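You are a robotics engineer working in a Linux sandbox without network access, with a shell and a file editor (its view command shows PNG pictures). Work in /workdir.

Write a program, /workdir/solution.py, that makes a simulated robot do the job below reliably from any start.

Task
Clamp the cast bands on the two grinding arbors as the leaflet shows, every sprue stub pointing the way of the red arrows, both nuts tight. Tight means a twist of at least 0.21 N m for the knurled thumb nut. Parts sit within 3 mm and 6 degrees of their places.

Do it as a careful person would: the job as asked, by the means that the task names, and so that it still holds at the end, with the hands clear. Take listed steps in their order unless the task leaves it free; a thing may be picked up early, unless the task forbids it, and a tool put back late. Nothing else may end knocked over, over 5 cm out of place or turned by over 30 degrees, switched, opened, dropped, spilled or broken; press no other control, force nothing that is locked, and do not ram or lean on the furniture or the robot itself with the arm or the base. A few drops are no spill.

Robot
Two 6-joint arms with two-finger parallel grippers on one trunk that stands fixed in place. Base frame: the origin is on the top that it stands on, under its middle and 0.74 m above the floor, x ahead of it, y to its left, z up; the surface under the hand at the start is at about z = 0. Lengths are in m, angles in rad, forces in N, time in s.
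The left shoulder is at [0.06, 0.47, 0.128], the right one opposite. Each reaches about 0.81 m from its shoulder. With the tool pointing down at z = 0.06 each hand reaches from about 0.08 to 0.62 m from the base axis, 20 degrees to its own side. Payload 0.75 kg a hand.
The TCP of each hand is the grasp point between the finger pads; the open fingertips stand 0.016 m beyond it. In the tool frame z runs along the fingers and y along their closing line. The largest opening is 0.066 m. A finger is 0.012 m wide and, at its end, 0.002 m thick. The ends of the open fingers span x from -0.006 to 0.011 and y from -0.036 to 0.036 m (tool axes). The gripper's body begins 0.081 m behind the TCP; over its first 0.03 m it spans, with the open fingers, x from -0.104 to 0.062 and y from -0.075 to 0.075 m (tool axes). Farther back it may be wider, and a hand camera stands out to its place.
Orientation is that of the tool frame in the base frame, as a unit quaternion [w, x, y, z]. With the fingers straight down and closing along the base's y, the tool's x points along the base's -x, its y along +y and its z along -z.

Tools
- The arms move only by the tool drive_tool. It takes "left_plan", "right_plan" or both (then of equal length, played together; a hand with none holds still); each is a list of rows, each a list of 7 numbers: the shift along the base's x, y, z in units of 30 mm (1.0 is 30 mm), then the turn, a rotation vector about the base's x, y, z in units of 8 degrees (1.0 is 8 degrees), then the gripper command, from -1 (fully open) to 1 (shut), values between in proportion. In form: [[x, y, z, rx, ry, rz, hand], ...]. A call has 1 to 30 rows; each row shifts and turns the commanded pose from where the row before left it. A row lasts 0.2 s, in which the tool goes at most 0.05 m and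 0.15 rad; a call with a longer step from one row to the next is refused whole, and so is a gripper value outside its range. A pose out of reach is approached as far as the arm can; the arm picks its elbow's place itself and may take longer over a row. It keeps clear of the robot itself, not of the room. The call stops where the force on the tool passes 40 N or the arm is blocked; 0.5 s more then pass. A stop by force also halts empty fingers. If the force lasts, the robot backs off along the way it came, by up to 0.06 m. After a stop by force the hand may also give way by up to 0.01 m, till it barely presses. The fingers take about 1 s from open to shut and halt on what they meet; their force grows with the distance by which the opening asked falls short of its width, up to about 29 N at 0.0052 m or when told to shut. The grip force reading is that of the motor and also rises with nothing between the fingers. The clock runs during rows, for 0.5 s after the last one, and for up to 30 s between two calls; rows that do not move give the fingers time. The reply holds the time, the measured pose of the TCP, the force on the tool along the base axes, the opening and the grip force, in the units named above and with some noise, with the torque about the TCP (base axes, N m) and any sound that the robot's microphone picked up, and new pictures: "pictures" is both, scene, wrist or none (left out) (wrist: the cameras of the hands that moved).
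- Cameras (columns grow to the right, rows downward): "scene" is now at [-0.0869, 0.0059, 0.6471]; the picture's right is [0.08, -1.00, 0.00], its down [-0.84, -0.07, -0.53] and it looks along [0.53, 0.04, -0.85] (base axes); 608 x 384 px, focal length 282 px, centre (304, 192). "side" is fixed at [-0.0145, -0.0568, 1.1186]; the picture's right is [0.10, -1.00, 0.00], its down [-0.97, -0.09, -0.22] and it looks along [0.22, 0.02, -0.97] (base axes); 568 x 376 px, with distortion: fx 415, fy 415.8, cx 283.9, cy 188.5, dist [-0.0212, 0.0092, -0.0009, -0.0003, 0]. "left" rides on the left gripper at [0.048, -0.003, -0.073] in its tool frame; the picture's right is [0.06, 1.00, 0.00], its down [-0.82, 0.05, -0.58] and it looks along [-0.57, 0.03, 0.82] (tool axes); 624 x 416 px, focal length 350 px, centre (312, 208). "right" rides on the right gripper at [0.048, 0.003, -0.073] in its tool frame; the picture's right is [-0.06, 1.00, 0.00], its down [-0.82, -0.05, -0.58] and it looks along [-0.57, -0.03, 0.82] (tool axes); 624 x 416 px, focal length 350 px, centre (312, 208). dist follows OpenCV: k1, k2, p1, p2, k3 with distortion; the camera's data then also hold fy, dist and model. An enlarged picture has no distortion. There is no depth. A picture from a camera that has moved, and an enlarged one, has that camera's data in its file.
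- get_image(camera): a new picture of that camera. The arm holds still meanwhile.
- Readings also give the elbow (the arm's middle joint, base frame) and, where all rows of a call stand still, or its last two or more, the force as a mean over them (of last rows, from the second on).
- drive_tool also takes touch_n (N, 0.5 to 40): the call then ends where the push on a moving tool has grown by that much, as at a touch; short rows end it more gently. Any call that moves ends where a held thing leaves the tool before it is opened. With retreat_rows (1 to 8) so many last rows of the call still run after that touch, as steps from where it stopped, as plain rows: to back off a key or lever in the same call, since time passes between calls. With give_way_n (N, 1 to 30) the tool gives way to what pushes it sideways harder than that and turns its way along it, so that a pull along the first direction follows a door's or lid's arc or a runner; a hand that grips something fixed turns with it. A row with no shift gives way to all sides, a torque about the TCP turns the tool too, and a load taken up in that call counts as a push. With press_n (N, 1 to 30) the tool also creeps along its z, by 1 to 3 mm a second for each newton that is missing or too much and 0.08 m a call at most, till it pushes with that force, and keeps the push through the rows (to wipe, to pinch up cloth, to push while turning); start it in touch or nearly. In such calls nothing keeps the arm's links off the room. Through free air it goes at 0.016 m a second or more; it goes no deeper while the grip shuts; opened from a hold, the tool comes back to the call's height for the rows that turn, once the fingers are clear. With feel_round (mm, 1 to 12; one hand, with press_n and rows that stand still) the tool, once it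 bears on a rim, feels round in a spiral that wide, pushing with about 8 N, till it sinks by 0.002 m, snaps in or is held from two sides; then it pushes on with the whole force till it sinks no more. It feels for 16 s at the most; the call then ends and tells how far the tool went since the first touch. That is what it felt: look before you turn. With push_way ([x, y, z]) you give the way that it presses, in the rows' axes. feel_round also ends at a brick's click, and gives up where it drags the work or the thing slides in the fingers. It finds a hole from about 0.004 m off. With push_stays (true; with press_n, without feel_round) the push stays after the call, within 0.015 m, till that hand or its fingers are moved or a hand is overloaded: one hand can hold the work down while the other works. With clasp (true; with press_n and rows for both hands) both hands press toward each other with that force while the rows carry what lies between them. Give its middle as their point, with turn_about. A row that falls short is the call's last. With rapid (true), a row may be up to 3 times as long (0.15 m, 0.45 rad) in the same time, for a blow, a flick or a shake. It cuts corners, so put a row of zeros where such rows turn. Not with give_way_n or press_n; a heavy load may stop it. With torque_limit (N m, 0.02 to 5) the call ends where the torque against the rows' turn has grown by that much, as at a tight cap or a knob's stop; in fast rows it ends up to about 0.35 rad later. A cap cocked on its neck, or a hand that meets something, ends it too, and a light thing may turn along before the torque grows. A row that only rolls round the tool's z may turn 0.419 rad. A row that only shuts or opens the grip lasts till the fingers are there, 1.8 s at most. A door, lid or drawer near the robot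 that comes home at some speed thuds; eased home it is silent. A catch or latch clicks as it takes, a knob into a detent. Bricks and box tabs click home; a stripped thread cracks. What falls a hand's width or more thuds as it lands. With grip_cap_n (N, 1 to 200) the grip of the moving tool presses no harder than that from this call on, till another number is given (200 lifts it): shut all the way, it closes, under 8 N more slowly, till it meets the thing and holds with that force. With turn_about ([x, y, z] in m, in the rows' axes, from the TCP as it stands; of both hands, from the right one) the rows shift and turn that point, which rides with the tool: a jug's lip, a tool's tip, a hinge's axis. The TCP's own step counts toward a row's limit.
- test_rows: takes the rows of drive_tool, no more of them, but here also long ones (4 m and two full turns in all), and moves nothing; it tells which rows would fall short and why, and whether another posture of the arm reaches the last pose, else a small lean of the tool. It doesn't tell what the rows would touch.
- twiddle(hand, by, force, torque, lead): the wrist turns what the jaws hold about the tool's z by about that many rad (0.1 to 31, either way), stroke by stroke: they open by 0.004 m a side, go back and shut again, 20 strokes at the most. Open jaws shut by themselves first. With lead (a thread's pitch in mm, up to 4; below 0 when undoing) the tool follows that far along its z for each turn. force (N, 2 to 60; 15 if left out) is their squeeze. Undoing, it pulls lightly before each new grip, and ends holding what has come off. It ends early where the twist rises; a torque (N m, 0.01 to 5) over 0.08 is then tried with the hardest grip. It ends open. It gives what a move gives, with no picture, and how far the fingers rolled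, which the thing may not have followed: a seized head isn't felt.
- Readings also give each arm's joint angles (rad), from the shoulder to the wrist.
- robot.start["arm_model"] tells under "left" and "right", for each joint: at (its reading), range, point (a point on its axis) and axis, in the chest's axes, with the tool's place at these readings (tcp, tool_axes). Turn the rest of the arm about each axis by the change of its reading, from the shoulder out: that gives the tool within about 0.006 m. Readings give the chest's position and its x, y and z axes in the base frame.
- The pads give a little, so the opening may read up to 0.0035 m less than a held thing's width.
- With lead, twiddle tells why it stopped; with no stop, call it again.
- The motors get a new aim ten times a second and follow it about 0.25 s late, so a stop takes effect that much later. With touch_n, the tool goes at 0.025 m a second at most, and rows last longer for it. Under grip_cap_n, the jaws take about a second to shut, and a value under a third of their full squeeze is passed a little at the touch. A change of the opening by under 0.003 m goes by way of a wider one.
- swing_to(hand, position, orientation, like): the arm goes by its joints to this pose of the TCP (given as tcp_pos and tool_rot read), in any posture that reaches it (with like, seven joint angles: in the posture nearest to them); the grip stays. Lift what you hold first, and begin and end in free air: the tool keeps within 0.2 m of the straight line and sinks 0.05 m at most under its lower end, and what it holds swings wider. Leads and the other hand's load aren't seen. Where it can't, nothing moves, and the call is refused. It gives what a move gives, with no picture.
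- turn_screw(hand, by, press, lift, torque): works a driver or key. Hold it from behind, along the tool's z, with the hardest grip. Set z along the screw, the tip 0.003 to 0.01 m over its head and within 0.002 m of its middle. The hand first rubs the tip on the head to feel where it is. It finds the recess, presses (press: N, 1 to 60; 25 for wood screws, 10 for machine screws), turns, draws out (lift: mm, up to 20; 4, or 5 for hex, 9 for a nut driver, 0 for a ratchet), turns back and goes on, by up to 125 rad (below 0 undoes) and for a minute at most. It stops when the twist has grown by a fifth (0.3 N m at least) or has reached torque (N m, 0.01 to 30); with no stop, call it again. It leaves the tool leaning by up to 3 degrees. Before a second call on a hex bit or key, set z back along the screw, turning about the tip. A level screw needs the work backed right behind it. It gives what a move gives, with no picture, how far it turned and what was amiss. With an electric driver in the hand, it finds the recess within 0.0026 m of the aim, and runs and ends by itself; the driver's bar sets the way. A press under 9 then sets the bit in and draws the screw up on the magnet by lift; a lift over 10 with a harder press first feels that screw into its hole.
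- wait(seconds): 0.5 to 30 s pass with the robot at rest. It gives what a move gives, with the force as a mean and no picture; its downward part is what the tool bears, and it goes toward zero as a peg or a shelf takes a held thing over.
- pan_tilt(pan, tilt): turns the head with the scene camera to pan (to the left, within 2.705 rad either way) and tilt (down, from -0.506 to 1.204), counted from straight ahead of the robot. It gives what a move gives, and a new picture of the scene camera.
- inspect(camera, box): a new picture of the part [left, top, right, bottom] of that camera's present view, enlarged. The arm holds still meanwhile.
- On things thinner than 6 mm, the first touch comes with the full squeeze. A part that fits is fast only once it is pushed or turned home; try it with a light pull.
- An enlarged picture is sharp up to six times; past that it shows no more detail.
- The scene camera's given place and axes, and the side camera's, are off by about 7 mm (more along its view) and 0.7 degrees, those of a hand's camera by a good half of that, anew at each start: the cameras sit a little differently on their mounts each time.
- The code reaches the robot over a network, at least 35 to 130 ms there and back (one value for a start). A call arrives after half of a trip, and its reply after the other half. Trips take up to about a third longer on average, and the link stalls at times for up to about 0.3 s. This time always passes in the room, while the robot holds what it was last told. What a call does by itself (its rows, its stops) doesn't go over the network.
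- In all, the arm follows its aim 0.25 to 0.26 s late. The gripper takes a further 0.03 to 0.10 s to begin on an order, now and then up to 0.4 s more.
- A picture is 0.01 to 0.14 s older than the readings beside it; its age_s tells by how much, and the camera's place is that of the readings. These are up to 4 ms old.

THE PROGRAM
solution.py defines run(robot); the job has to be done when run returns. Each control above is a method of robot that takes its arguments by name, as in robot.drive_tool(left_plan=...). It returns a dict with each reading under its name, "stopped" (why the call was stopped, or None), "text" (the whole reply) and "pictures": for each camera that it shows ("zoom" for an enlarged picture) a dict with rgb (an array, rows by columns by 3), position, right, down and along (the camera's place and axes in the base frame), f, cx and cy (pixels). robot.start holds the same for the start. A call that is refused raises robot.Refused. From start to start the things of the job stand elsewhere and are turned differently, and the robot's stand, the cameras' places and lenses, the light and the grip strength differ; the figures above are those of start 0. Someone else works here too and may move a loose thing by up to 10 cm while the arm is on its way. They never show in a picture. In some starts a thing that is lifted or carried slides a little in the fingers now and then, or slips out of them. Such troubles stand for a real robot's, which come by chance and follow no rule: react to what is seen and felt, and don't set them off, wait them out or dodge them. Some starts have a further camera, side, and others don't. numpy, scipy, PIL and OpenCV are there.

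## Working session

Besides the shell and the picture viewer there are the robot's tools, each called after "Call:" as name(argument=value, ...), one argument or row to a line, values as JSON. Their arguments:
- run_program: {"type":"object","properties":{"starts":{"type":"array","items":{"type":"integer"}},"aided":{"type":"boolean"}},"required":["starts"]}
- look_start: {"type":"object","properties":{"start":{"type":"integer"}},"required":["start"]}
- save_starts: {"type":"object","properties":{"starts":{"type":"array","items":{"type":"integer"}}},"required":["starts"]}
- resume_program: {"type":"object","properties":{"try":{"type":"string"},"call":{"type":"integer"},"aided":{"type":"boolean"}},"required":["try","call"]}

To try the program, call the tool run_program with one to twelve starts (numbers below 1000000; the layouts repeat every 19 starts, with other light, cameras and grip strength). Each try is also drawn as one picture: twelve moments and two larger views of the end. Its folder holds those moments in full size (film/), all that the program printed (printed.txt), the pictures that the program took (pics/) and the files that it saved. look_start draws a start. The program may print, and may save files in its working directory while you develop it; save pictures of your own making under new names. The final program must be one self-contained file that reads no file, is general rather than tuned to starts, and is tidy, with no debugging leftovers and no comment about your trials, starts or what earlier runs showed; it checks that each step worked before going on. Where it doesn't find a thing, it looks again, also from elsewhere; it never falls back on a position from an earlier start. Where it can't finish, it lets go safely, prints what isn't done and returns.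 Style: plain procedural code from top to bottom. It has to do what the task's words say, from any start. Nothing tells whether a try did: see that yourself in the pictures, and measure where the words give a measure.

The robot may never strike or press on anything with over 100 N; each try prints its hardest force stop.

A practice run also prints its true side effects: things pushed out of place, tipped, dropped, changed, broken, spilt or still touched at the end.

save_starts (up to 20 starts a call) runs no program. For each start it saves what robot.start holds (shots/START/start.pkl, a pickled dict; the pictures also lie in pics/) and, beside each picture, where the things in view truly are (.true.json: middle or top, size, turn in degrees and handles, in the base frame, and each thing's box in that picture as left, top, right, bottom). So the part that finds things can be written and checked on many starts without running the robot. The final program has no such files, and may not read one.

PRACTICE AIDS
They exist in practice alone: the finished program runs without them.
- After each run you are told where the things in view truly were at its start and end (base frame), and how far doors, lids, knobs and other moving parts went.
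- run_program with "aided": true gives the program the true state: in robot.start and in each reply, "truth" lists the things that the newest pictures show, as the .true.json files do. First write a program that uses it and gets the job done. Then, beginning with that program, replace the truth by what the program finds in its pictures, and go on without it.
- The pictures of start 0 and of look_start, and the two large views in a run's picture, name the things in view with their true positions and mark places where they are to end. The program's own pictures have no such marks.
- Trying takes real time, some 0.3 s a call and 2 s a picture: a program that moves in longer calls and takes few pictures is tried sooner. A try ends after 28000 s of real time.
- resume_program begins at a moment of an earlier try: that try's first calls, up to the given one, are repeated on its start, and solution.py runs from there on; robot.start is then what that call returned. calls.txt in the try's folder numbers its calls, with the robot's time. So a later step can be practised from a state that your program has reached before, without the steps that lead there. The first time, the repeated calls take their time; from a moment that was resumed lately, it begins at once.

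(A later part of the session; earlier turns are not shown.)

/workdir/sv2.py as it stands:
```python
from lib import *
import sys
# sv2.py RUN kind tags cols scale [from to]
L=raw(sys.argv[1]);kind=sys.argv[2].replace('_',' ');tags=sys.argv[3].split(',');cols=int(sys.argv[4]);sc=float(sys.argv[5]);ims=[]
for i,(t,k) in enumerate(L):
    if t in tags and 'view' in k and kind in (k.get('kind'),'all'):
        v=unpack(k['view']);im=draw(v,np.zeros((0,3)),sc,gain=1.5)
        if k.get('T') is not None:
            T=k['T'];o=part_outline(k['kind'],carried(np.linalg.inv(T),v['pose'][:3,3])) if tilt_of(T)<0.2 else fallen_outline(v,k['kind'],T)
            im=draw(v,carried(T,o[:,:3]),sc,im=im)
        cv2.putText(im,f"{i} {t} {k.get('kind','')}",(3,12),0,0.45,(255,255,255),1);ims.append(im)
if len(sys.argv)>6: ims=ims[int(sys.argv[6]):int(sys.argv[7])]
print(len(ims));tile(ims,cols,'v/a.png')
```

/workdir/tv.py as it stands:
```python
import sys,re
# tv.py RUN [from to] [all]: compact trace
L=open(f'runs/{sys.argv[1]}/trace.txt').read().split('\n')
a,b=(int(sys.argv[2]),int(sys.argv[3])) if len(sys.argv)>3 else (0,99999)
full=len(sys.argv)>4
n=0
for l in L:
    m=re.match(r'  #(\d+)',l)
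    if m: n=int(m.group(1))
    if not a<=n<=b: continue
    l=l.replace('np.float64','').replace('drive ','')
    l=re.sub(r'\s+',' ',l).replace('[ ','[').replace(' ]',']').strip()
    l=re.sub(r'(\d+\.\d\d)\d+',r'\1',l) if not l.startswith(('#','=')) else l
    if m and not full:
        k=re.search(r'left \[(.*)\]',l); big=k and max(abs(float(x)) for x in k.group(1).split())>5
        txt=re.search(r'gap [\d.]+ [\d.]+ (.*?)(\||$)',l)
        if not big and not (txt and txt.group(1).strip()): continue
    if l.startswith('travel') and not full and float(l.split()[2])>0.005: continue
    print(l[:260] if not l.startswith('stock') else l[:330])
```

Call:
run_program(
  starts=[27,28,29,30,31,32],
)

```text
start 27: the program ran to its end; ended at 1861 s after 1286 calls; force stops 0; side effects: none; picture: runs/021_start27/film.png
truly, at the start (base frame, m): cast rose gold band middle [0.298, 0.232, 0.024], turned -51.0 degrees; blue spacer middle [0.295, 0.179, 0.024], turned 156.0 degrees; cast rose gold band middle [0.294, 0.126, 0.024], turned 103.0 degrees; small clamp collar middle [0.356, 0.233, 0.028], turned -26.0 degrees; cast yellow gold band middle [0.357, 0.179, 0.024], turned 27.0 degrees; black spacer middle [0.355, 0.123, 0.024], turned -180.0 degrees; cast yellow gold band middle [0.244, -0.134, 0.024], turned 44.0 degrees; black spacer middle [0.211, -0.18, 0.024], turned -9.0 degrees; cast yellow gold band middle [0.177, -0.226, 0.024], turned -162.0 degrees; blue spacer middle [0.292, -0.171, 0.024], turned -85.0 degrees; cast rose gold band middle [0.258, -0.217, 0.024], turned -138.0 degrees; large clamp collar middle [0.227, -0.26, 0.028], turned 69.0 degrees; orange bridge bar middle [0.304, 0.005, 0.018], turned -94.0 degrees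; knurled thumb nut middle [0.171, 0.304, 0.008], turned 155.0 degrees; knurled thumb nut middle [0.028, -0.102, 0.008], turned 11.0 degrees; left ring board middle [0.325, 0.178, 0.012], turned -91.0 degrees
truly, at the end (base frame, m): cast rose gold band middle [0.216, 0.057, 0.041], turned -179.0 degrees; blue spacer middle [0.218, -0.027, 0.048], turned 155.0 degrees; cast rose gold band middle [0.216, 0.057, 0.029], turned 180.0 degrees; small clamp collar middle [0.218, 0.057, 0.064], turned 174.0 degrees; cast yellow gold band middle [0.216, -0.027, 0.029], turned -180.0 degrees; black spacer middle [0.218, 0.057, 0.048], turned 179.0 degrees; cast yellow gold band middle [0.216, -0.027, 0.054], turned -179.0 degrees; black spacer middle [0.218, 0.057, 0.035], turned -7.0 degrees; cast yellow gold band middle [0.216, -0.027, 0.042], turned -178.0 degrees; blue spacer middle [0.218, -0.027, 0.035], turned -81.0 degrees; cast rose gold band middle [0.215, 0.057, 0.054], turned -179.0 degrees; large clamp collar middle [0.218, -0.027, 0.064], turned 72.0 degrees; orange bridge bar middle [0.217, 0.016, 0.075], turned -90.0 degrees; knurled thumb nut middle [0.218, 0.057, 0.087], turned 169.0 degrees; knurled thumb nut middle [0.057, -0.03, 0.008], turned 155.0 degrees; left ring board middle [0.326, 0.178, 0.012], turned -91.0 degrees
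drop blue spacer [223. -29. 116.]
drop yellow band [ 185. -226.  136.]
drop yellow band [222. -30.  86.]
drop small collar [219.  47. 134.]
drop nut [160. 286.  84.]
nut tightened to 0.31 N m
drop nut [176. -53. 134.]
Stopped: no nut was found. Not done: nut.

start 28: the program ran to its end; ended at 486 s after 350 calls; force stops 0; side effects: none; picture: runs/021_start28/film.png
truly, at the start (base frame, m): cast rose gold band middle [0.114, 0.273, 0.024], turned -74.0 degrees; blue spacer middle [0.091, 0.225, 0.024], turned 133.0 degrees; cast rose gold band middle [0.069, 0.177, 0.024], turned 80.0 degrees; small clamp collar middle [0.169, 0.251, 0.028], turned -49.0 degrees; cast yellow gold band middle [0.148, 0.201, 0.024], turned 4.0 degrees; black spacer middle [0.124, 0.15, 0.024], turned 157.0 degrees; cast yellow gold band middle [0.164, -0.129, 0.024], turned 42.0 degrees; black spacer middle [0.129, -0.174, 0.024], turned -11.0 degrees; cast yellow gold band middle [0.093, -0.218, 0.024], turned -164.0 degrees; blue spacer middle [0.21, -0.167, 0.024], turned -87.0 degrees; cast rose gold band middle [0.175, -0.212, 0.024], turned -140.0 degrees; large clamp collar middle [0.143, -0.254, 0.028], turned 67.0 degrees; orange bridge bar middle [0.29, 0.005, 0.018], turned -90.0 degrees; knurled thumb nut middle [0.252, 0.124, 0.008], turned -137.0 degrees; knurled thumb nut middle [0.228, 0.048, 0.008], turned 170.0 degrees; leaflet middle [0.462, 0.107, 0.133], turned -96.0 degrees
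truly, at the end (base frame, m): cast rose gold band middle [0.166, 0.057, 0.029], turned -180.0 degrees; blue spacer middle [0.169, -0.026, 0.064], turned 19.0 degrees; cast rose gold band middle [0.069, 0.178, 0.024], turned 80.0 degrees; small clamp collar middle [0.169, 0.251, 0.028], turned -49.0 degrees; cast yellow gold band middle [0.166, -0.027, 0.029], turned -180.0 degrees; black spacer middle [0.168, 0.057, 0.048], turned 156.0 degrees; cast yellow gold band middle [0.164, -0.13, 0.024], turned 43.0 degrees; black spacer middle [0.168, 0.057, 0.035], turned -21.0 degrees; cast yellow gold band middle [0.166, -0.027, 0.042], turned -180.0 degrees; blue spacer middle [0.168, -0.027, 0.036], turned -83.0 degrees; cast rose gold band middle [0.166, 0.057, 0.042], turned 180.0 degrees; large clamp collar middle [0.143, -0.256, 0.028], turned 68.0 degrees; orange bridge bar middle [0.29, 0.005, 0.018], turned -90.0 degrees; knurled thumb nut middle [0.252, 0.124, 0.008], turned -137.0 degrees; knurled thumb nut middle [0.228, 0.048, 0.008], turned 170.0 degrees; right ring board middle [0.153, -0.194, 0.012], turned -127.0 degrees
drop blue spacer [172. -32.  89.]
drop blue spacer [122. 124. 134.]
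drop blue spacer [181. -18. 119.]
Stopped: no blue spacer was found. Not done: blue spacer, rose band, yellow band, small collar, large collar, bar, nut, nut.

start 29: the program ran to its end; ended at 797 s after 533 calls; force stops 0; side effects: none; picture: runs/021_start29/film.png
truly, at the start (base frame, m): cast rose gold band middle [0.221, 0.253, 0.024], turned -33.0 degrees; blue spacer middle [0.235, 0.202, 0.024], turned 174.0 degrees; cast rose gold band middle [0.25, 0.151, 0.024], turned 121.0 degrees; small clamp collar middle [0.277, 0.271, 0.028], turned -8.0 degrees; cast yellow gold band middle [0.294, 0.22, 0.024], turned 45.0 degrees; black spacer middle [0.308, 0.166, 0.024], turned -162.0 degrees; cast yellow gold band middle [0.18, -0.098, 0.024], turned 69.0 degrees; black spacer middle [0.169, -0.154, 0.024], turned 16.0 degrees; cast yellow gold band middle [0.157, -0.209, 0.024], turned -137.0 degrees; blue spacer middle [0.238, -0.111, 0.024], turned -60.0 degrees; cast rose gold band middle [0.227, -0.167, 0.024], turned -113.0 degrees; large clamp collar middle [0.218, -0.219, 0.028], turned 94.0 degrees; orange bridge bar middle [0.334, -0.045, 0.018], turned -99.0 degrees; knurled thumb nut middle [0.143, 0.234, 0.008], turned -106.0 degrees; knurled thumb nut middle [0.348, -0.17, 0.008], turned 172.0 degrees; wooden rest middle [0.334, -0.045, 0.007], turned -99.0 degrees
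truly, at the end (base frame, m): cast rose gold band middle [0.266, 0.057, 0.042], turned 179.0 degrees; blue spacer middle [0.268, -0.027, 0.048], turned 174.0 degrees; cast rose gold band middle [0.266, 0.057, 0.029], turned -180.0 degrees; small clamp collar middle [0.268, 0.057, 0.064], turned -8.0 degrees; cast yellow gold band middle [0.266, -0.027, 0.029], turned -180.0 degrees; black spacer middle [0.268, 0.057, 0.035], turned -163.0 degrees; cast yellow gold band middle [0.266, -0.027, 0.054], turned -179.0 degrees; black spacer middle [0.268, 0.057, 0.048], turned -14.0 degrees; cast yellow gold band middle [0.266, -0.027, 0.042], turned -178.0 degrees; blue spacer middle [0.268, -0.027, 0.035], turned -70.0 degrees; cast rose gold band middle [0.266, 0.057, 0.054], turned -180.0 degrees; large clamp collar middle [0.268, -0.027, 0.064], turned 95.0 degrees; orange bridge bar middle [0.268, 0.015, 0.075], turned -90.0 degrees; knurled thumb nut middle [0.143, 0.234, 0.008], turned -106.0 degrees; knurled thumb nut middle [0.268, 0.057, 0.087], turned -25.0 degrees; left ring board middle [0.263, 0.211, 0.012], turned -73.0 degrees
drop bar [272.   9. 113.]
Stopped: a nut is not down on the bar and tight (twist 0.00 N m). Not done: nut, nut.

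start 30: the program ran to its end; ended at 997 s after 730 calls; force stops 0; side effects: none; picture: runs/021_start30/film.png
truly, at the start (base frame, m): cast rose gold band middle [0.214, 0.186, 0.024], turned -87.0 degrees; blue spacer middle [0.181, 0.144, 0.024], turned 120.0 degrees; cast rose gold band middle [0.149, 0.102, 0.024], turned 67.0 degrees; small clamp collar middle [0.262, 0.152, 0.028], turned -62.0 degrees; cast yellow gold band middle [0.231, 0.108, 0.024], turned -9.0 degrees; black spacer middle [0.196, 0.064, 0.024], turned 144.0 degrees; cast yellow gold band middle [0.286, -0.187, 0.024], turned 97.0 degrees; black spacer middle [0.303, -0.242, 0.024], turned 44.0 degrees; cast yellow gold band middle [0.319, -0.296, 0.024], turned -109.0 degrees; blue spacer middle [0.344, -0.171, 0.024], turned -32.0 degrees; cast rose gold band middle [0.361, -0.226, 0.024], turned -85.0 degrees; large clamp collar middle [0.377, -0.276, 0.028], turned 122.0 degrees; orange bridge bar middle [0.423, 0.033, 0.018], turned -95.0 degrees; knurled thumb nut middle [0.145, -0.012, 0.008], turned -115.0 degrees; knurled thumb nut middle [0.15, -0.163, 0.008], turned 61.0 degrees; right ring board middle [0.332, -0.233, 0.012], turned -73.0 degrees
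truly, at the end (base frame, m): cast rose gold band middle [0.266, 0.007, 0.054], turned 178.0 degrees; blue spacer middle [0.268, -0.077, 0.035], turned 109.0 degrees; cast rose gold band middle [0.266, 0.007, 0.042], turned -179.0 degrees; small clamp collar middle [0.268, 0.007, 0.064], turned -37.0 degrees; cast yellow gold band middle [0.266, -0.077, 0.042], turned -180.0 degrees; black spacer middle [0.268, 0.007, 0.035], turned 144.0 degrees; cast yellow gold band middle [0.266, -0.077, 0.054], turned 180.0 degrees; black spacer middle [0.268, 0.007, 0.048], turned 65.0 degrees; cast yellow gold band middle [0.266, -0.077, 0.029], turned -179.0 degrees; blue spacer middle [0.268, -0.077, 0.048], turned -117.0 degrees; cast rose gold band middle [0.266, 0.007, 0.029], turned 180.0 degrees; large clamp collar middle [0.268, -0.077, 0.064], turned 138.0 degrees; orange bridge bar middle [0.423, 0.033, 0.018], turned -95.0 degrees; knurled thumb nut middle [0.145, -0.012, 0.008], turned -115.0 degrees; knurled thumb nut middle [0.15, -0.163, 0.008], turned 61.0 degrees; right ring board middle [0.332, -0.233, 0.012], turned -73.0 degrees
drop rose band [227.  89. 134.]
drop rose band [157.  81. 133.]
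drop blue spacer [ 353. -165.  118.]
drop rose band [173.  -6. 118.]
drop small collar [262. 146.  98.]
drop large collar [297. -74. 130.]
Stopped: no bar was found. Not done: bar, nut, nut.

start 31: the program ran to its end; ended at 993 s after 684 calls; force stops 0; side effects: none; picture: runs/021_start31/film.png
truly, at the start (base frame, m): cast rose gold band middle [0.172, 0.248, 0.024], turned -80.0 degrees; blue spacer middle [0.144, 0.202, 0.024], turned 127.0 degrees; cast rose gold band middle [0.117, 0.157, 0.024], turned 74.0 degrees; small clamp collar middle [0.224, 0.22, 0.028], turned -55.0 degrees; cast yellow gold band middle [0.198, 0.172, 0.024], turned -2.0 degrees; black spacer middle [0.168, 0.125, 0.024], turned 151.0 degrees; cast yellow gold band middle [0.151, -0.159, 0.024], turned 84.0 degrees; black spacer middle [0.154, -0.216, 0.024], turned 31.0 degrees; cast yellow gold band middle [0.157, -0.273, 0.024], turned -122.0 degrees; blue spacer middle [0.21, -0.157, 0.024], turned -45.0 degrees; cast rose gold band middle [0.214, -0.214, 0.024], turned -98.0 degrees; large clamp collar middle [0.218, -0.266, 0.028], turned 109.0 degrees; orange bridge bar middle [0.276, -0.029, 0.018], turned -82.0 degrees; knurled thumb nut middle [0.28, -0.177, 0.008], turned -13.0 degrees; knurled thumb nut middle [0.094, -0.035, 0.008], turned 50.0 degrees; leaflet middle [0.466, 0.002, 0.133], turned -91.0 degrees
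truly, at the end (base frame, m): cast rose gold band middle [0.166, 0.007, 0.029], turned 179.0 degrees; blue spacer middle [0.168, -0.077, 0.048], turned 129.0 degrees; cast rose gold band middle [0.166, 0.007, 0.042], turned -180.0 degrees; small clamp collar middle [0.168, 0.007, 0.064], turned -56.0 degrees; cast yellow gold band middle [0.166, -0.077, 0.029], turned -180.0 degrees; black spacer middle [0.168, 0.007, 0.035], turned 153.0 degrees; cast yellow gold band middle [0.166, -0.077, 0.041], turned 179.0 degrees; black spacer middle [0.168, 0.007, 0.048], turned 32.0 degrees; cast yellow gold band middle [0.166, -0.077, 0.054], turned -179.0 degrees; blue spacer middle [0.168, -0.077, 0.035], turned -45.0 degrees; cast rose gold band middle [0.166, 0.007, 0.054], turned 180.0 degrees; large clamp collar middle [0.168, -0.077, 0.064], turned 109.0 degrees; orange bridge bar middle [0.168, -0.035, 0.075], turned -90.0 degrees; knurled thumb nut middle [0.168, 0.007, 0.087], turned -93.0 degrees; knurled thumb nut middle [0.168, -0.077, 0.087], turned 98.0 degrees; right ring board middle [0.184, -0.215, 0.012], turned -86.0 degrees
drop rose band [190.   0. 123.]
drop black spacer [168.  -2.  91.]
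drop blue spacer [182. -85.  69.]
drop large collar [178. -85.  80.]
drop bar [179. -44. 118.]
nut tightened to 0.44 N m
nut tightened to 0.32 N m

start 32: the program ran to its end; ended at 1049 s after 721 calls; force stops 0; side effects: none; picture: runs/021_start32/film.png
truly, at the start (base frame, m): cast rose gold band middle [0.255, 0.195, 0.024], turned -45.0 degrees; blue spacer middle [0.258, 0.142, 0.024], turned 162.0 degrees; cast rose gold band middle [0.262, 0.089, 0.024], turned 109.0 degrees; small clamp collar middle [0.313, 0.202, 0.028], turned -20.0 degrees; cast yellow gold band middle [0.319, 0.148, 0.024], turned 33.0 degrees; black spacer middle [0.323, 0.092, 0.024], turned -174.0 degrees; cast yellow gold band middle [0.173, -0.246, 0.024], turned 104.0 degrees; black spacer middle [0.197, -0.298, 0.024], turned 51.0 degrees; cast yellow gold band middle [0.219, -0.35, 0.024], turned -102.0 degrees; blue spacer middle [0.229, -0.223, 0.024], turned -25.0 degrees; cast rose gold band middle [0.252, -0.276, 0.024], turned -78.0 degrees; large clamp collar middle [0.274, -0.324, 0.028], turned 129.0 degrees; orange bridge bar middle [0.363, -0.081, 0.018], turned -101.0 degrees; knurled thumb nut middle [0.422, -0.183, 0.008], turned -73.0 degrees; knurled thumb nut middle [0.37, -0.302, 0.008], turned -144.0 degrees; left ring board middle [0.288, 0.144, 0.012], turned -85.0 degrees
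truly, at the end (base frame, m): cast rose gold band middle [0.266, 0.007, 0.029], turned 180.0 degrees; blue spacer middle [0.268, -0.077, 0.048], turned 3.0 degrees; cast rose gold band middle [0.266, 0.007, 0.042], turned -180.0 degrees; small clamp collar middle [0.268, 0.007, 0.064], turned 42.0 degrees; cast yellow gold band middle [0.266, -0.077, 0.029], turned 179.0 degrees; black spacer middle [0.268, 0.007, 0.048], turned -176.0 degrees; cast yellow gold band middle [0.266, -0.077, 0.054], turned 179.0 degrees; black spacer middle [0.268, 0.007, 0.035], turned 81.0 degrees; cast yellow gold band middle [0.266, -0.077, 0.041], turned 180.0 degrees; blue spacer middle [0.268, -0.077, 0.035], turned -3.0 degrees; cast rose gold band middle [0.266, 0.007, 0.054], turned -180.0 degrees; large clamp collar middle [0.268, -0.077, 0.064], turned 130.0 degrees; orange bridge bar middle [0.268, -0.036, 0.075], turned -90.0 degrees; knurled thumb nut middle [0.268, -0.077, 0.087], turned -55.0 degrees; knurled thumb nut middle [0.268, 0.007, 0.087], turned 135.0 degrees; right ring board middle [0.223, -0.287, 0.012], turned -66.0 degrees
drop blue spacer [277. -86.  71.]
drop rose band [ 204. -257.  134.]
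drop blue spacer [260. 127. 102.]
drop yellow band [278. -85.  90.]
drop small collar [317. 111. 136.]
drop nut [ 378. -285.  136.]
nut tightened to 0.34 N m
drop nut [275. -86. 126.]
nut tightened to 0.32 N m
```

```bash
cd /workdir; ls src; for r in 021_start28 021_start30; do echo == $r; python3 tv.py $r | grep -v '^File\|^~\|^\^' | tail -42 | cut -c1-210; done
```

```text
a_head.py
b_vision.py
c_find.py
c_tumbled.py
d_motion.py
e_survey.py
f_task.py
== 021_start28
upright blue spacer [105.18 109.10 -0.10] score 0.95 sup 0.75
fallen [105.23 109.13 2.75] tilt 3.39 -159.66 foot -0.94 score 0.65 sup 0.83
free [72. -80. 0.] 0.04
leaning place [240. 200. 4. -30.00 0.] 0.02 765
righting [80. 0. 0.] -0.00 0.00
upright blue spacer [106.16 109.20 -0.04] score 0.96 sup 0.81
===== blue spacer left [0.2406 0.1995 0.] attempt 2
upright blue spacer [240.46 200.14 -0.51] score 0.96 sup 0.81
plan [-0.03 0.] 0.01 0.02 0.02
upright blue spacer [240.67 200.10 -0.10] score 0.95 sup 0.81
held [3.30 0.24 16.10] change [0.3 0.2 -0.5 0.3 -0.9 0.] [(1.0), (0.97)]
DROPPED blue spacer [181. -18. 119.]
#267 367.3 l F [1.1, -5.0, 1.8] T -0.04 gap 0.0 16.1 test drop | to [168.3 -33. 108.3 0. 0.] left [-0.3 -1.5 4.7 0. 0.1]
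#268 368.2 l F [2.0, -5.7, -2.7] T -0.11 gap 0.0 16.3 | to [168.3 -33. 108.3 0. 0.] left [0.3 0.1 -5.1 -0.3 -0.]
#269 369.2 l F [-0.9, 5.8, -1.6] T 0.0 gap 0.0 16.5 | to [168.3 -33. 108.3 0. 0.] left [0.1 1.2 -6.1 -0.2 0.2]
LOST
placed [-1.5 -0.2 -2. -0. -0.7 0.] sup 0.71 tint 0.0 stub 1
#273 373.2 l F [-4.6, 13.8, -3.2] T 0.08 gap 0.036 0.0 | to [168. -32.7 118. 0. 0.] left [0. 0.1 -6.4 -0.1 0.1]
#274 375.6 l F [0.2, -0.9, 3.0] T 0.05 gap 0.036 0.0 | to [168. -32.7 67.3 0. 0.] left [0.1 -1.6 -6.1 -0.1 0.2]
#275 376.6 l F [-3.4, 12.3, -0.3] T 0.1 gap 0.036 0.2 | to [168. -32.7 67.3 0. 0.] left [0.7 0.4 -5.1 -0.1 -0.]
#276 377.5 l F [-2.1, 13.5, -0.9] T 0.06 gap 0.036 0.0 | to [168. -32.7 67.3 0. 0.] left [0.1 0.4 -5.7 -0.1 0.1]
#277 378.5 l F [-1.2, 10.3, -0.4] T 0.08 gap 0.036 0.0 | to [168. -32.7 67.3 0. 0.] left [-0.4 0.4 -5.6 -0.1 0.2]
CONE False 0.03
#284 386.2 l F [0.7, -0.1, -5.0] T 0.06 gap 0.036 0.1 | to [167.5 -32.8 118. -0.1 0.] left [-0.8 -0.3 -8.2 0. 0.3]
CONE False 0.03
#294 399.7 l F [0.7, -1.0, -4.3] T 0.08 gap 0.036 0.0 | to [166.2 -31. 118. 68.7 0.] left [0.2 1.1 -6.3 0.3 -0.1]
#295 402.5 l F [3.0, -15.2, 1.4] T 0.16 gap 0.036 0.1 | to [135.5 -32.5 118. -0.1 0.] left [-0.3 0.8 -6.3 -0.3 -0.6]
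placed [-1.5 -0.2 -1.2 0.2 -0. -0.] sup 0.74 tint 0.0 stub 1
#297 405.4 l F [3.6, -6.6, 1.7] T 0.1 gap 0.036 0.0 | to [256. 209.4 118. 0.2 0.] left [-0.3 0.9 -10. 0.2 0.]
RESYNC [9.41 20.94 10.79 -15.60 -11.60 17.28]
stock bar(286,0)0.74 large(140,-261)0.74 nut(226,42)0.73 nut(251,120)0.68 rose (66,170)0.67 small(167,247)0.77 yello(158,-137)0.31
stock bar(286,0)0.74 large(140,-261)0.74 nut(226,42)0.73 nut(252,120)0.69 rose (66,170)0.65 small(167,247)0.77 yello(158,-137)0.32
stock bar(286,0)0.74 large(140,-261)0.74 nut(252,119)0.75 nut(225,42)0.75 rose (67,169)0.68 small(167,247)0.77 yello(159,-136)0.44
Traceback (most recent call last):
assemble(robot, shop)
fit_one(robot, shop, kind, shop["plate"] @ level(arbor + [0, 0, z], np.pi / 2 if kind == "bar" else np.pi))
pose = next_part(robot, shop, kind)
raise RuntimeError(f"no {kind} was found")
RuntimeError: no blue spacer was found

cpu 54.74

== 021_start30
upright large collar [379.97 -280.00 23.15] score 0.96 sup 0.91
held [3.49 -0.06 21.34] change [0.7 -0.1 0.7 -0.3 -1.5 -0.] [(0.93), (0.91)]
DROPPED large collar [297. -74. 130.]
#490 678.7 r F [6.9, 10.8, 0.5] T 0.11 gap 0.0 16.0 test drop | to [276. -80.8 113.5 0. 0.] left [-23.1 0.3 -2.6 -0. 0.1]
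LOST
placed [2.1 1.5 0.8 -0. 0.2 0.] sup 0.39 tint 0.70 stub 1
CONE False 0.01
CONE False 0.01
placed [-1.8 -1.2 -0.9 0.1 -0.2 0.] sup 0.39 tint 0.59 stub 1
stock bar(426,30)0.66 large(350,-77)0.72 nut(154,-165)0.76 nut(149,-15)0.75
===== large collar right [0.35 -0.077 0.021] attempt 1
upright large collar [364.96 -80.10 1.98] score 0.94 sup 0.89
plan [-0.00 0.] 0.01 0.02 0.02
upright large collar [364.51 -80.09 2.17] score 0.95 sup 0.98
held [3.20 -0.01 19.00] change [-0.8 -0. 0. -0.8 -1.8 -0.1] [(0.97), (0.96)]
offset [-0.62 -0.17]
placed [-1.5 0.2 1.7 0.3 -0.1 -0.] sup 0.98 tint 0.94 stub 1
===== bar right [0.426 0.03 0.014] attempt 0
stock bar(426,30)0.66 nut(154,-165)0.76 nut(149,-15)0.76
stock bar(426,30)0.66 nut(154,-165)0.76 nut(149,-15)0.75
stock bar(426,30)0.66 nut(154,-165)0.76 nut(152,-15)0.76
===== bar left [0.426 0.03 0.014] attempt 1
stock bar(426,30)0.66 nut(154,-165)0.77 nut(149,-15)0.76
stock bar(426,30)0.66 nut(154,-165)0.76 nut(149,-15)0.75
stock bar(426,30)0.66 nut(154,-165)0.76 nut(149,-15)0.75
===== bar right [0.426 0.03 0.014] attempt 2
stock bar(426,30)0.66 nut(154,-165)0.76 nut(149,-15)0.75
stock bar(426,30)0.66 nut(154,-165)0.76 nut(149,-15)0.76
stock bar(426,30)0.66 nut(154,-165)0.76 nut(149,-15)0.76
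===== bar left [0.426 0.03 0.014] attempt 3
stock nut(154,-165)0.77 nut(149,-15)0.76
stock nut(154,-165)0.76 nut(149,-15)0.75
stock nut(154,-165)0.76 nut(151,-15)0.76
Traceback (most recent call last):
assemble(robot, shop)
fit_one(robot, shop, kind, shop["plate"] @ level(arbor + [0, 0, z], np.pi / 2 if kind == "bar" else np.pi))
pose = next_part(robot, shop, kind)
raise RuntimeError(f"no {kind} was found")
RuntimeError: no bar was found

cpu 104.94
```

```bash
cd /workdir && for r in 021_start29 021_start27; do echo == $r; python3 tv.py $r | grep -v '^File\|^~\|^\^' | tail -48 | cut -c1-210; done
```

```text
== 021_start29
placed [-0.2 -0.4 -1.1 -0.1 0. 0.3] sup 0.82 tint 0.77 stub 1
===== nut right [0.346 -0.17 0.] attempt 0
upright nut [346.74 -170.08 -0.06] score 0.79 sup 1.0
free [160. 16. 0.] 0.05
plan [79.99 70.] 0.01 0.04 0.02
#432 590.6 r F [0.7, 1.2, 3.9] T -0.1 gap 0.0382 0.2 | to [346.7 -170.1 42. 80. 0.] left [-2.6 0.9 7.4 -0.1 -0.7]
RESYNC [3.90 -22.60 8.17 3.43 1.81 2.98]
upright nut [346.81 -169.77 -0.22] score 0.66 sup 0.97
===== nut left [0.1591 0.0149 0.] attempt 1
upright nut [158.99 14.91 -0.05] score 0.78 sup 0.98
plan [-59.89 0.] 0.01 0.02 0.02
upright nut [159.55 15.25 -0.31] score 0.61 sup 0.87
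#457 627.8 l F [-0.7, -0.1, -6.1] T -0.03 gap 0.0263 30.3 | to [160. 14.6 21.4 -60.3 -0.1] left [0.4 -2. 6. -0.1 -0.8]
held [0.58 -0.13 22.81] change [-0.1 -0.1 0.8 -0. -0.6 -0.] [(0.88), (0.88)]
span -4.01 1.74
stroke [265.46 57.67 92.48 -229.70 -0.41] 0.63
stroke [266.75 56.80 86.09 -229.03 -0.06] 1.55
stroke [265.95 57.27 85.10 -230.03 -0.09] 2.46
stroke [266.71 56.21 85.74 -229.25 -0.02] 3.37
stroke [265.40 58.35 86.43 -228.77 -0.04] 4.28
stroke [266.56 56.40 87.83 -229.56 0.33] 5.20
stroke [266.15 56.86 84.29 -229.98 -0.15] 6.11
#507 747.4 l F [2.7, -4.4, 1.6] T -0.14 gap 0.0 23.7 stopped in row 12 (left hand): the held thing left the tool; the commanded pose is now the measured one
stroke [276.20 42.09 91.73 -228.96 3.88] 7.02
#510 755.5 l F [18.9, -12.4, 1.4] T 0.14 gap 0.0361 0.0 | to [266.3 56.9 87. 102. 0.] left [-33.1 -9.7 -6. -4. -1.7]
RESYNC [59.77 7.98 7.63 28.84 21.07 -17.35]
#511 758.7 l F [21.8, 4.7, 10.1] T 0.36 gap 0.0344 0.0 | to [266.3 56.9 87. 102. 0.] left [-32.7 -9.9 -5.2 -3.4 -1.]
RESYNC [61.77 -1.17 19.63 23.34 5.30 -6.35]
wring 0.53 [0]
#517 769.8 l F [-3.0, 7.7, -1.9] T 0.06 gap 0.0377 0.1 stopped in row 6 (left hand): the arm was blocked (hand on something outside); the commanded pose is now the measured one | to [266.3 56.9 87. 98.5 0.] lef
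#518 773.2 l F [19.3, -11.5, 2.6] T 0.09 gap 0.0362 0.0 | to [266.3 56.9 87. 98.5 0.] left [-33.3 -10.5 -5.6 -3. -1.1]
RESYNC [61.76 2.98 14.61 24.76 11.08 2.39]
wring 0.36 [0]
#525 783.8 l F [-2.9, 6.2, -2.0] T 0.03 gap 0.0379 0.1 stopped in row 13 (left hand): the arm was blocked (hand on something outside); the commanded pose is now the measured one | to [266.3 56.9 87. 99.9 0.] le
#526 787.2 l F [11.0, 4.6, 14.5] T -0.14 gap 0.0367 0.1 | to [266.3 56.9 87. 99.9 0.] left [-32.1 -15.4 -5. -3.2 -0.3]
RESYNC [64.76 7.74 4.62 26.20 1.08 2.14]
#529 792.5 l F [-0.1, 0.8, -5.3] T -0.1 gap 0.0381 0.0 | to [299.6 70.5 118. 103.1 0.] left [36.5 18.2 7.3 4. 0.1]
RESYNC [-74.82 -7.67 -12.88 -25.51 9.86 -0.45]
Traceback (most recent call last):
assemble(robot, shop)
fit_one(robot, shop, kind, shop["plate"] @ level(arbor + [0, 0, z], np.pi / 2 if kind == "bar" else np.pi))
elif mount(robot, shop, arm, kind, held, goal, plan["put"][0]):
finish_nut(robot, shop, arm, goal)
raise RuntimeError(f"a nut is not down on the bar and tight (twist {twist:.2f} N m)")
RuntimeError: a nut is not down on the bar and tight (twist 0.00 N m)

cpu 37.41

== 021_start27
stroke [215.88 71.88 87.10 94.69 -0.23] 7.12
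wring 0.11 [0. 0.24 0.25 0.14]
wring 0.12 [0. 0.13 -0.01]
wring 0.14 [0. 0.04 -0.03 0.16 0.28 0.31]
placed [-0.9 0.2 -0.8 -0.1 0.3 0.] sup 0.83 tint 0.83 stub 1
===== nut right [0.024 -0.088 0.] attempt 0
upright nut [25.40 -87.52 0.78] score 0.79 sup 0.90
plan [-40. 0.] 0.01 0.01 0.02
upright nut [24.86 -87.91 0.44] score 0.78 sup 0.91
DROPPED nut [176. -53. 134.]
#1042 1543.3 r F [-0.9, -0.6, -0.9] T 0.05 gap 0.0002 15.5 test drop | to [181.2 -13.4 118. 0. 0.] left [10.9 24.7 -0. 6.6 -0.1]
stock
stock
stock nut(61,-12)0.54
===== nut right [0.0616 -0.0125 0.] attempt 1
upright nut [54.55 -15.58 -2.5] score 0.68 sup 0.5
fallen [56.15 -16.38 5.44] tilt 171.15 2.11 foot -1.5 score 0.68 sup 0.51
stock
stock
stock nut(61,-12)0.54
===== nut left [0.0616 -0.0125 0.] attempt 2
upright nut [54.85 -17.61 -2.45] score 0.63 sup 0.49
fallen [54.53 -17.62 10.87] tilt 11.88 7.19 foot -1.5 score 0.61 sup 0.50
free [112. 40. 0.] 0.05
stock
stock
stock nut(61,-12)0.52
===== nut right [0.0616 -0.0125 0.] attempt 3
upright nut [54.46 -15.75 -2.5] score 0.69 sup 0.54
fallen [56.02 -16.66 5.17] tilt 172.42 -3.51 foot -1.5 score 0.69 sup 0.50
stock
stock
stock nut(61,-12)0.54
===== nut left [0.0616 -0.0125 0.] attempt 4
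upright nut [54.78 -17.13 -1.99] score 0.63 sup 0.44
fallen [56.87 -17.81 5.77] tilt 169.55 4.29 foot -1.5 score 0.63 sup 0.46
stock
stock
stock
Traceback (most recent call last):
assemble(robot, shop)
fit_one(robot, shop, kind, shop["plate"] @ level(arbor + [0, 0, z], np.pi / 2 if kind == "bar" else np.pi))
pose = next_part(robot, shop, kind)
raise RuntimeError(f"no {kind} was found")
RuntimeError: no nut was found

cpu 188.07
```

```bash
cd /workdir && python3 tv.py 021_start29 498 509 all | cut -c1-200; n=$(grep -n "^stroke.*215.88" runs/021_start27/trace.txt | cut -d: -f1); sed -n "$((n-12)),$((n+3))p" runs/021_start27/trace.txt | cut -c1-200; echo; for r in runs/019_* runs/02[01]_*; do grep -B1 "^wring" -m1 $r/trace.txt >/dev/null && awk -v r=${r:5} '/^  #/{match($0,/T [-0-9.]+/);t=substr($0,RSTART+2,RLENGTH-2); st=($0~/stopped/)?"!":""; p=q; q=t st} /^stroke/{if($NF>5.1) printf "%s(%s %s) ", substr($NF,1,4),p,q} /^placed/{if(x) {x=0; printf "| "}} /^span/{x=1} END{print r}' $r/trace.txt; done
```

```text
#498 718.4 l F [-2.1, 2.3, 1.9] T 0.12 gap 0.0388 0.0 | to [266.3 56.9 87. 98.7 0.] left [-0.2 0.2 -0.1 -0.4 0.1]
#499 719.7 l F [-3.0, 2.9, 3.2] T 0.09 gap 0.0261 30.0
#500 726.6 l F [2.5, -8.2, 4.4] T 0.15 gap 0.0258 30.2
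#501 729.6 l F [0.7, -5.0, 1.6] T 0.23 gap 0.0257 29.9
stroke [266.15 56.86 84.29 -229.98 -0.15] 6.11
#502 731.0 l F [3.0, -4.9, 1.5] T 0.12 gap 0.0389 0.0
#503 734.4 l F [-2.6, 6.1, 0.2] T -0.1 gap 0.0389 0.0
#504 735.5 l F [1.5, -0.2, -5.2] T 0.01 gap 0.0389 0.0 | to [266.3 56.9 87. 100. 0.] left [-0.3 0.3 -0.5 0.1 -0.1]
#505 736.9 l F [1.7, -2.6, -0.3] T 0.08 gap 0.0261 29.6
#506 743.5 l F [2.0, -4.1, 0.4] T 0.34 gap 0.026 29.9
#507 747.4 l F [2.7, -4.4, 1.6] T -0.14 gap 0.0 23.7 stopped in row 12 (left hand): the held thing left the tool; the commanded pose is now the measured one
stroke [276.20 42.09 91.73 -228.96 3.88] 7.02
#508 749.0 l F [0.5, 0.5, -0.1] T -0.1 gap 0.0379 0.1
#509 752.4 l F [1.2, 15.6, 0.3] T -0.23 gap 0.0368 0.1
stroke [ 215.4087   71.8534   85.8016 -229.4215   -0.3881] 6.1402
  #982 1456.0 drive l F [-1.8, 3.5, -0.9] T 0.04 gap 0.0383 0.1 
  #983 1459.4 drive l F [-4.5, 6.6, -2.1] T -0.08 gap 0.0383 0.0 
  #984 1460.9 drive l F [-4.4, 6.1, -0.6] T 0.0 gap 0.0264 19.5 
  #985 1471.1 drive l F [-0.8, -0.8, 1.5] T 0.07 gap 0.0263 20.0 
  #986 1474.4 drive l F [0.2, -0.5, 0.2] T 0.33 gap 0.0264 19.8 
stroke [ 217.3927   70.1991   86.0639 -228.2179   -0.0146] 7.0492
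  #987 1475.8 drive l F [-2.1, -0.3, -0.7] T 0.07 gap 0.0384 0.0 
  #988 1479.1 drive l F [-0.4, -2.2, -0.6] T -0.12 gap 0.0384 0.1 
  #989 1480.1 drive l F [3.9, -7.9, -2.0] T -0.04 gap 0.0384 0.0  | to [215.4  70.9  87.   99.2   0. ] left [ 0.9 -1.   0.9 -0.1  0.7]
  #990 1481.7 drive l F [5.4, -10.7, 0.3] T 0.09 gap 0.0262 19.4 
  #991 1482.7 drive l F [-1.1, 2.4, 0.1] T -0.17 gap 0.0263 20.2 stopped in row 3 (left hand): the torque grew by the amount asked; the commanded pose is now the measured one
stroke [215.8826  71.882   87.1068  94.6901  -0.2374] 7.1288
  #992 1484.0 drive l F [-1.4, 3.8, -1.6] T -0.11 gap 0.0382 0.0 
  #993 1485.0 drive l F [1.2, -3.6, 2.3] T 0.07 gap 0.0382 0.0  | to [215.4  70.9  87.   95.1   0. ] left [ 0.5 -1.1  0.7 -0.1  0.2]
  #994 1485.9 drive l F [-1.3, 5.6, -2.9] T 0.05 gap 0.0382 0.1  | to [215.4  70.9  87.   95.1   0. ] left [ 0.   0.4 -0.1  0.1 -0. ]

5.28(0.07 0.13) 6.20(0.14 0.14) 6.49(-0.11 -0.26!) | 5.74(0.17 0.11) 6.14(-0.09 -0.31!) | 019_start1
5.34(0.15 0.15) 6.25(0.18 0.2) 6.56(0.08 -0.14!) | 5.72(0.17 0.12) 5.92(-0.14 -0.3!) | 019_start14
5.99(0.11 0.14) 6.91(0.09 0.17) 7.35(-0.1 -0.18!) | 5.72(0.16 0.12) 6.24(-0.06 -0.26!) | 019_start15
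5.75(0.15 0.18) 6.55(0.19 -0.27!) | 5.88(0.22 0.15) 6.08(0.09 -0.29!) | 019_start17
5.88(0.15 0.1) 6.79(0.14 0.24) 6.91(0.06 -0.15!) | 5.75(0.12 0.14) 6.66(0.19 0.25) 6.74(-0.14 -0.26!) | 019_start4
5.37(0.22 0.16) 6.28(0.15 0.16) 6.82(-0.12 -0.25!) | 020_start16
5.17(-0.08 0.09) 6.06(0.2 0.12) 6.29(0.02 -0.17!) | 5.74(0.14 0.17) 5.90(-0.15 -0.3!) | 020_start21
5.25(0.14 0.14) 6.16(0.12 0.13) 7.08(0.37 0.48) 7.15(0.05 -0.17!) | 020_start26
5.22(0.19 0.19) 6.14(0.18 0.19) 7.04(0.07 0.33) 7.12(0.09 -0.17!) | 021_start27
5.20(0.15 0.13) 6.11(0.15 0.23) 7.02(0.34 -0.14!) 021_start29
5.72(0.13 0.13) 6.35(-0.1 -0.34!) | 5.72(0.2 0.22) 5.89(0.01 -0.26!) | 021_start31
5.73(0.16 0.15) 6.30(-0.14 -0.29!) | 5.74(0.23 0.21) 6.01(0.05 -0.31!) | 021_start32
```

```bash
cd /workdir && rm -f v/*.png && python3 sv2.py 021_start27 nut locate 2 1 -4 100
```

```text
4
```

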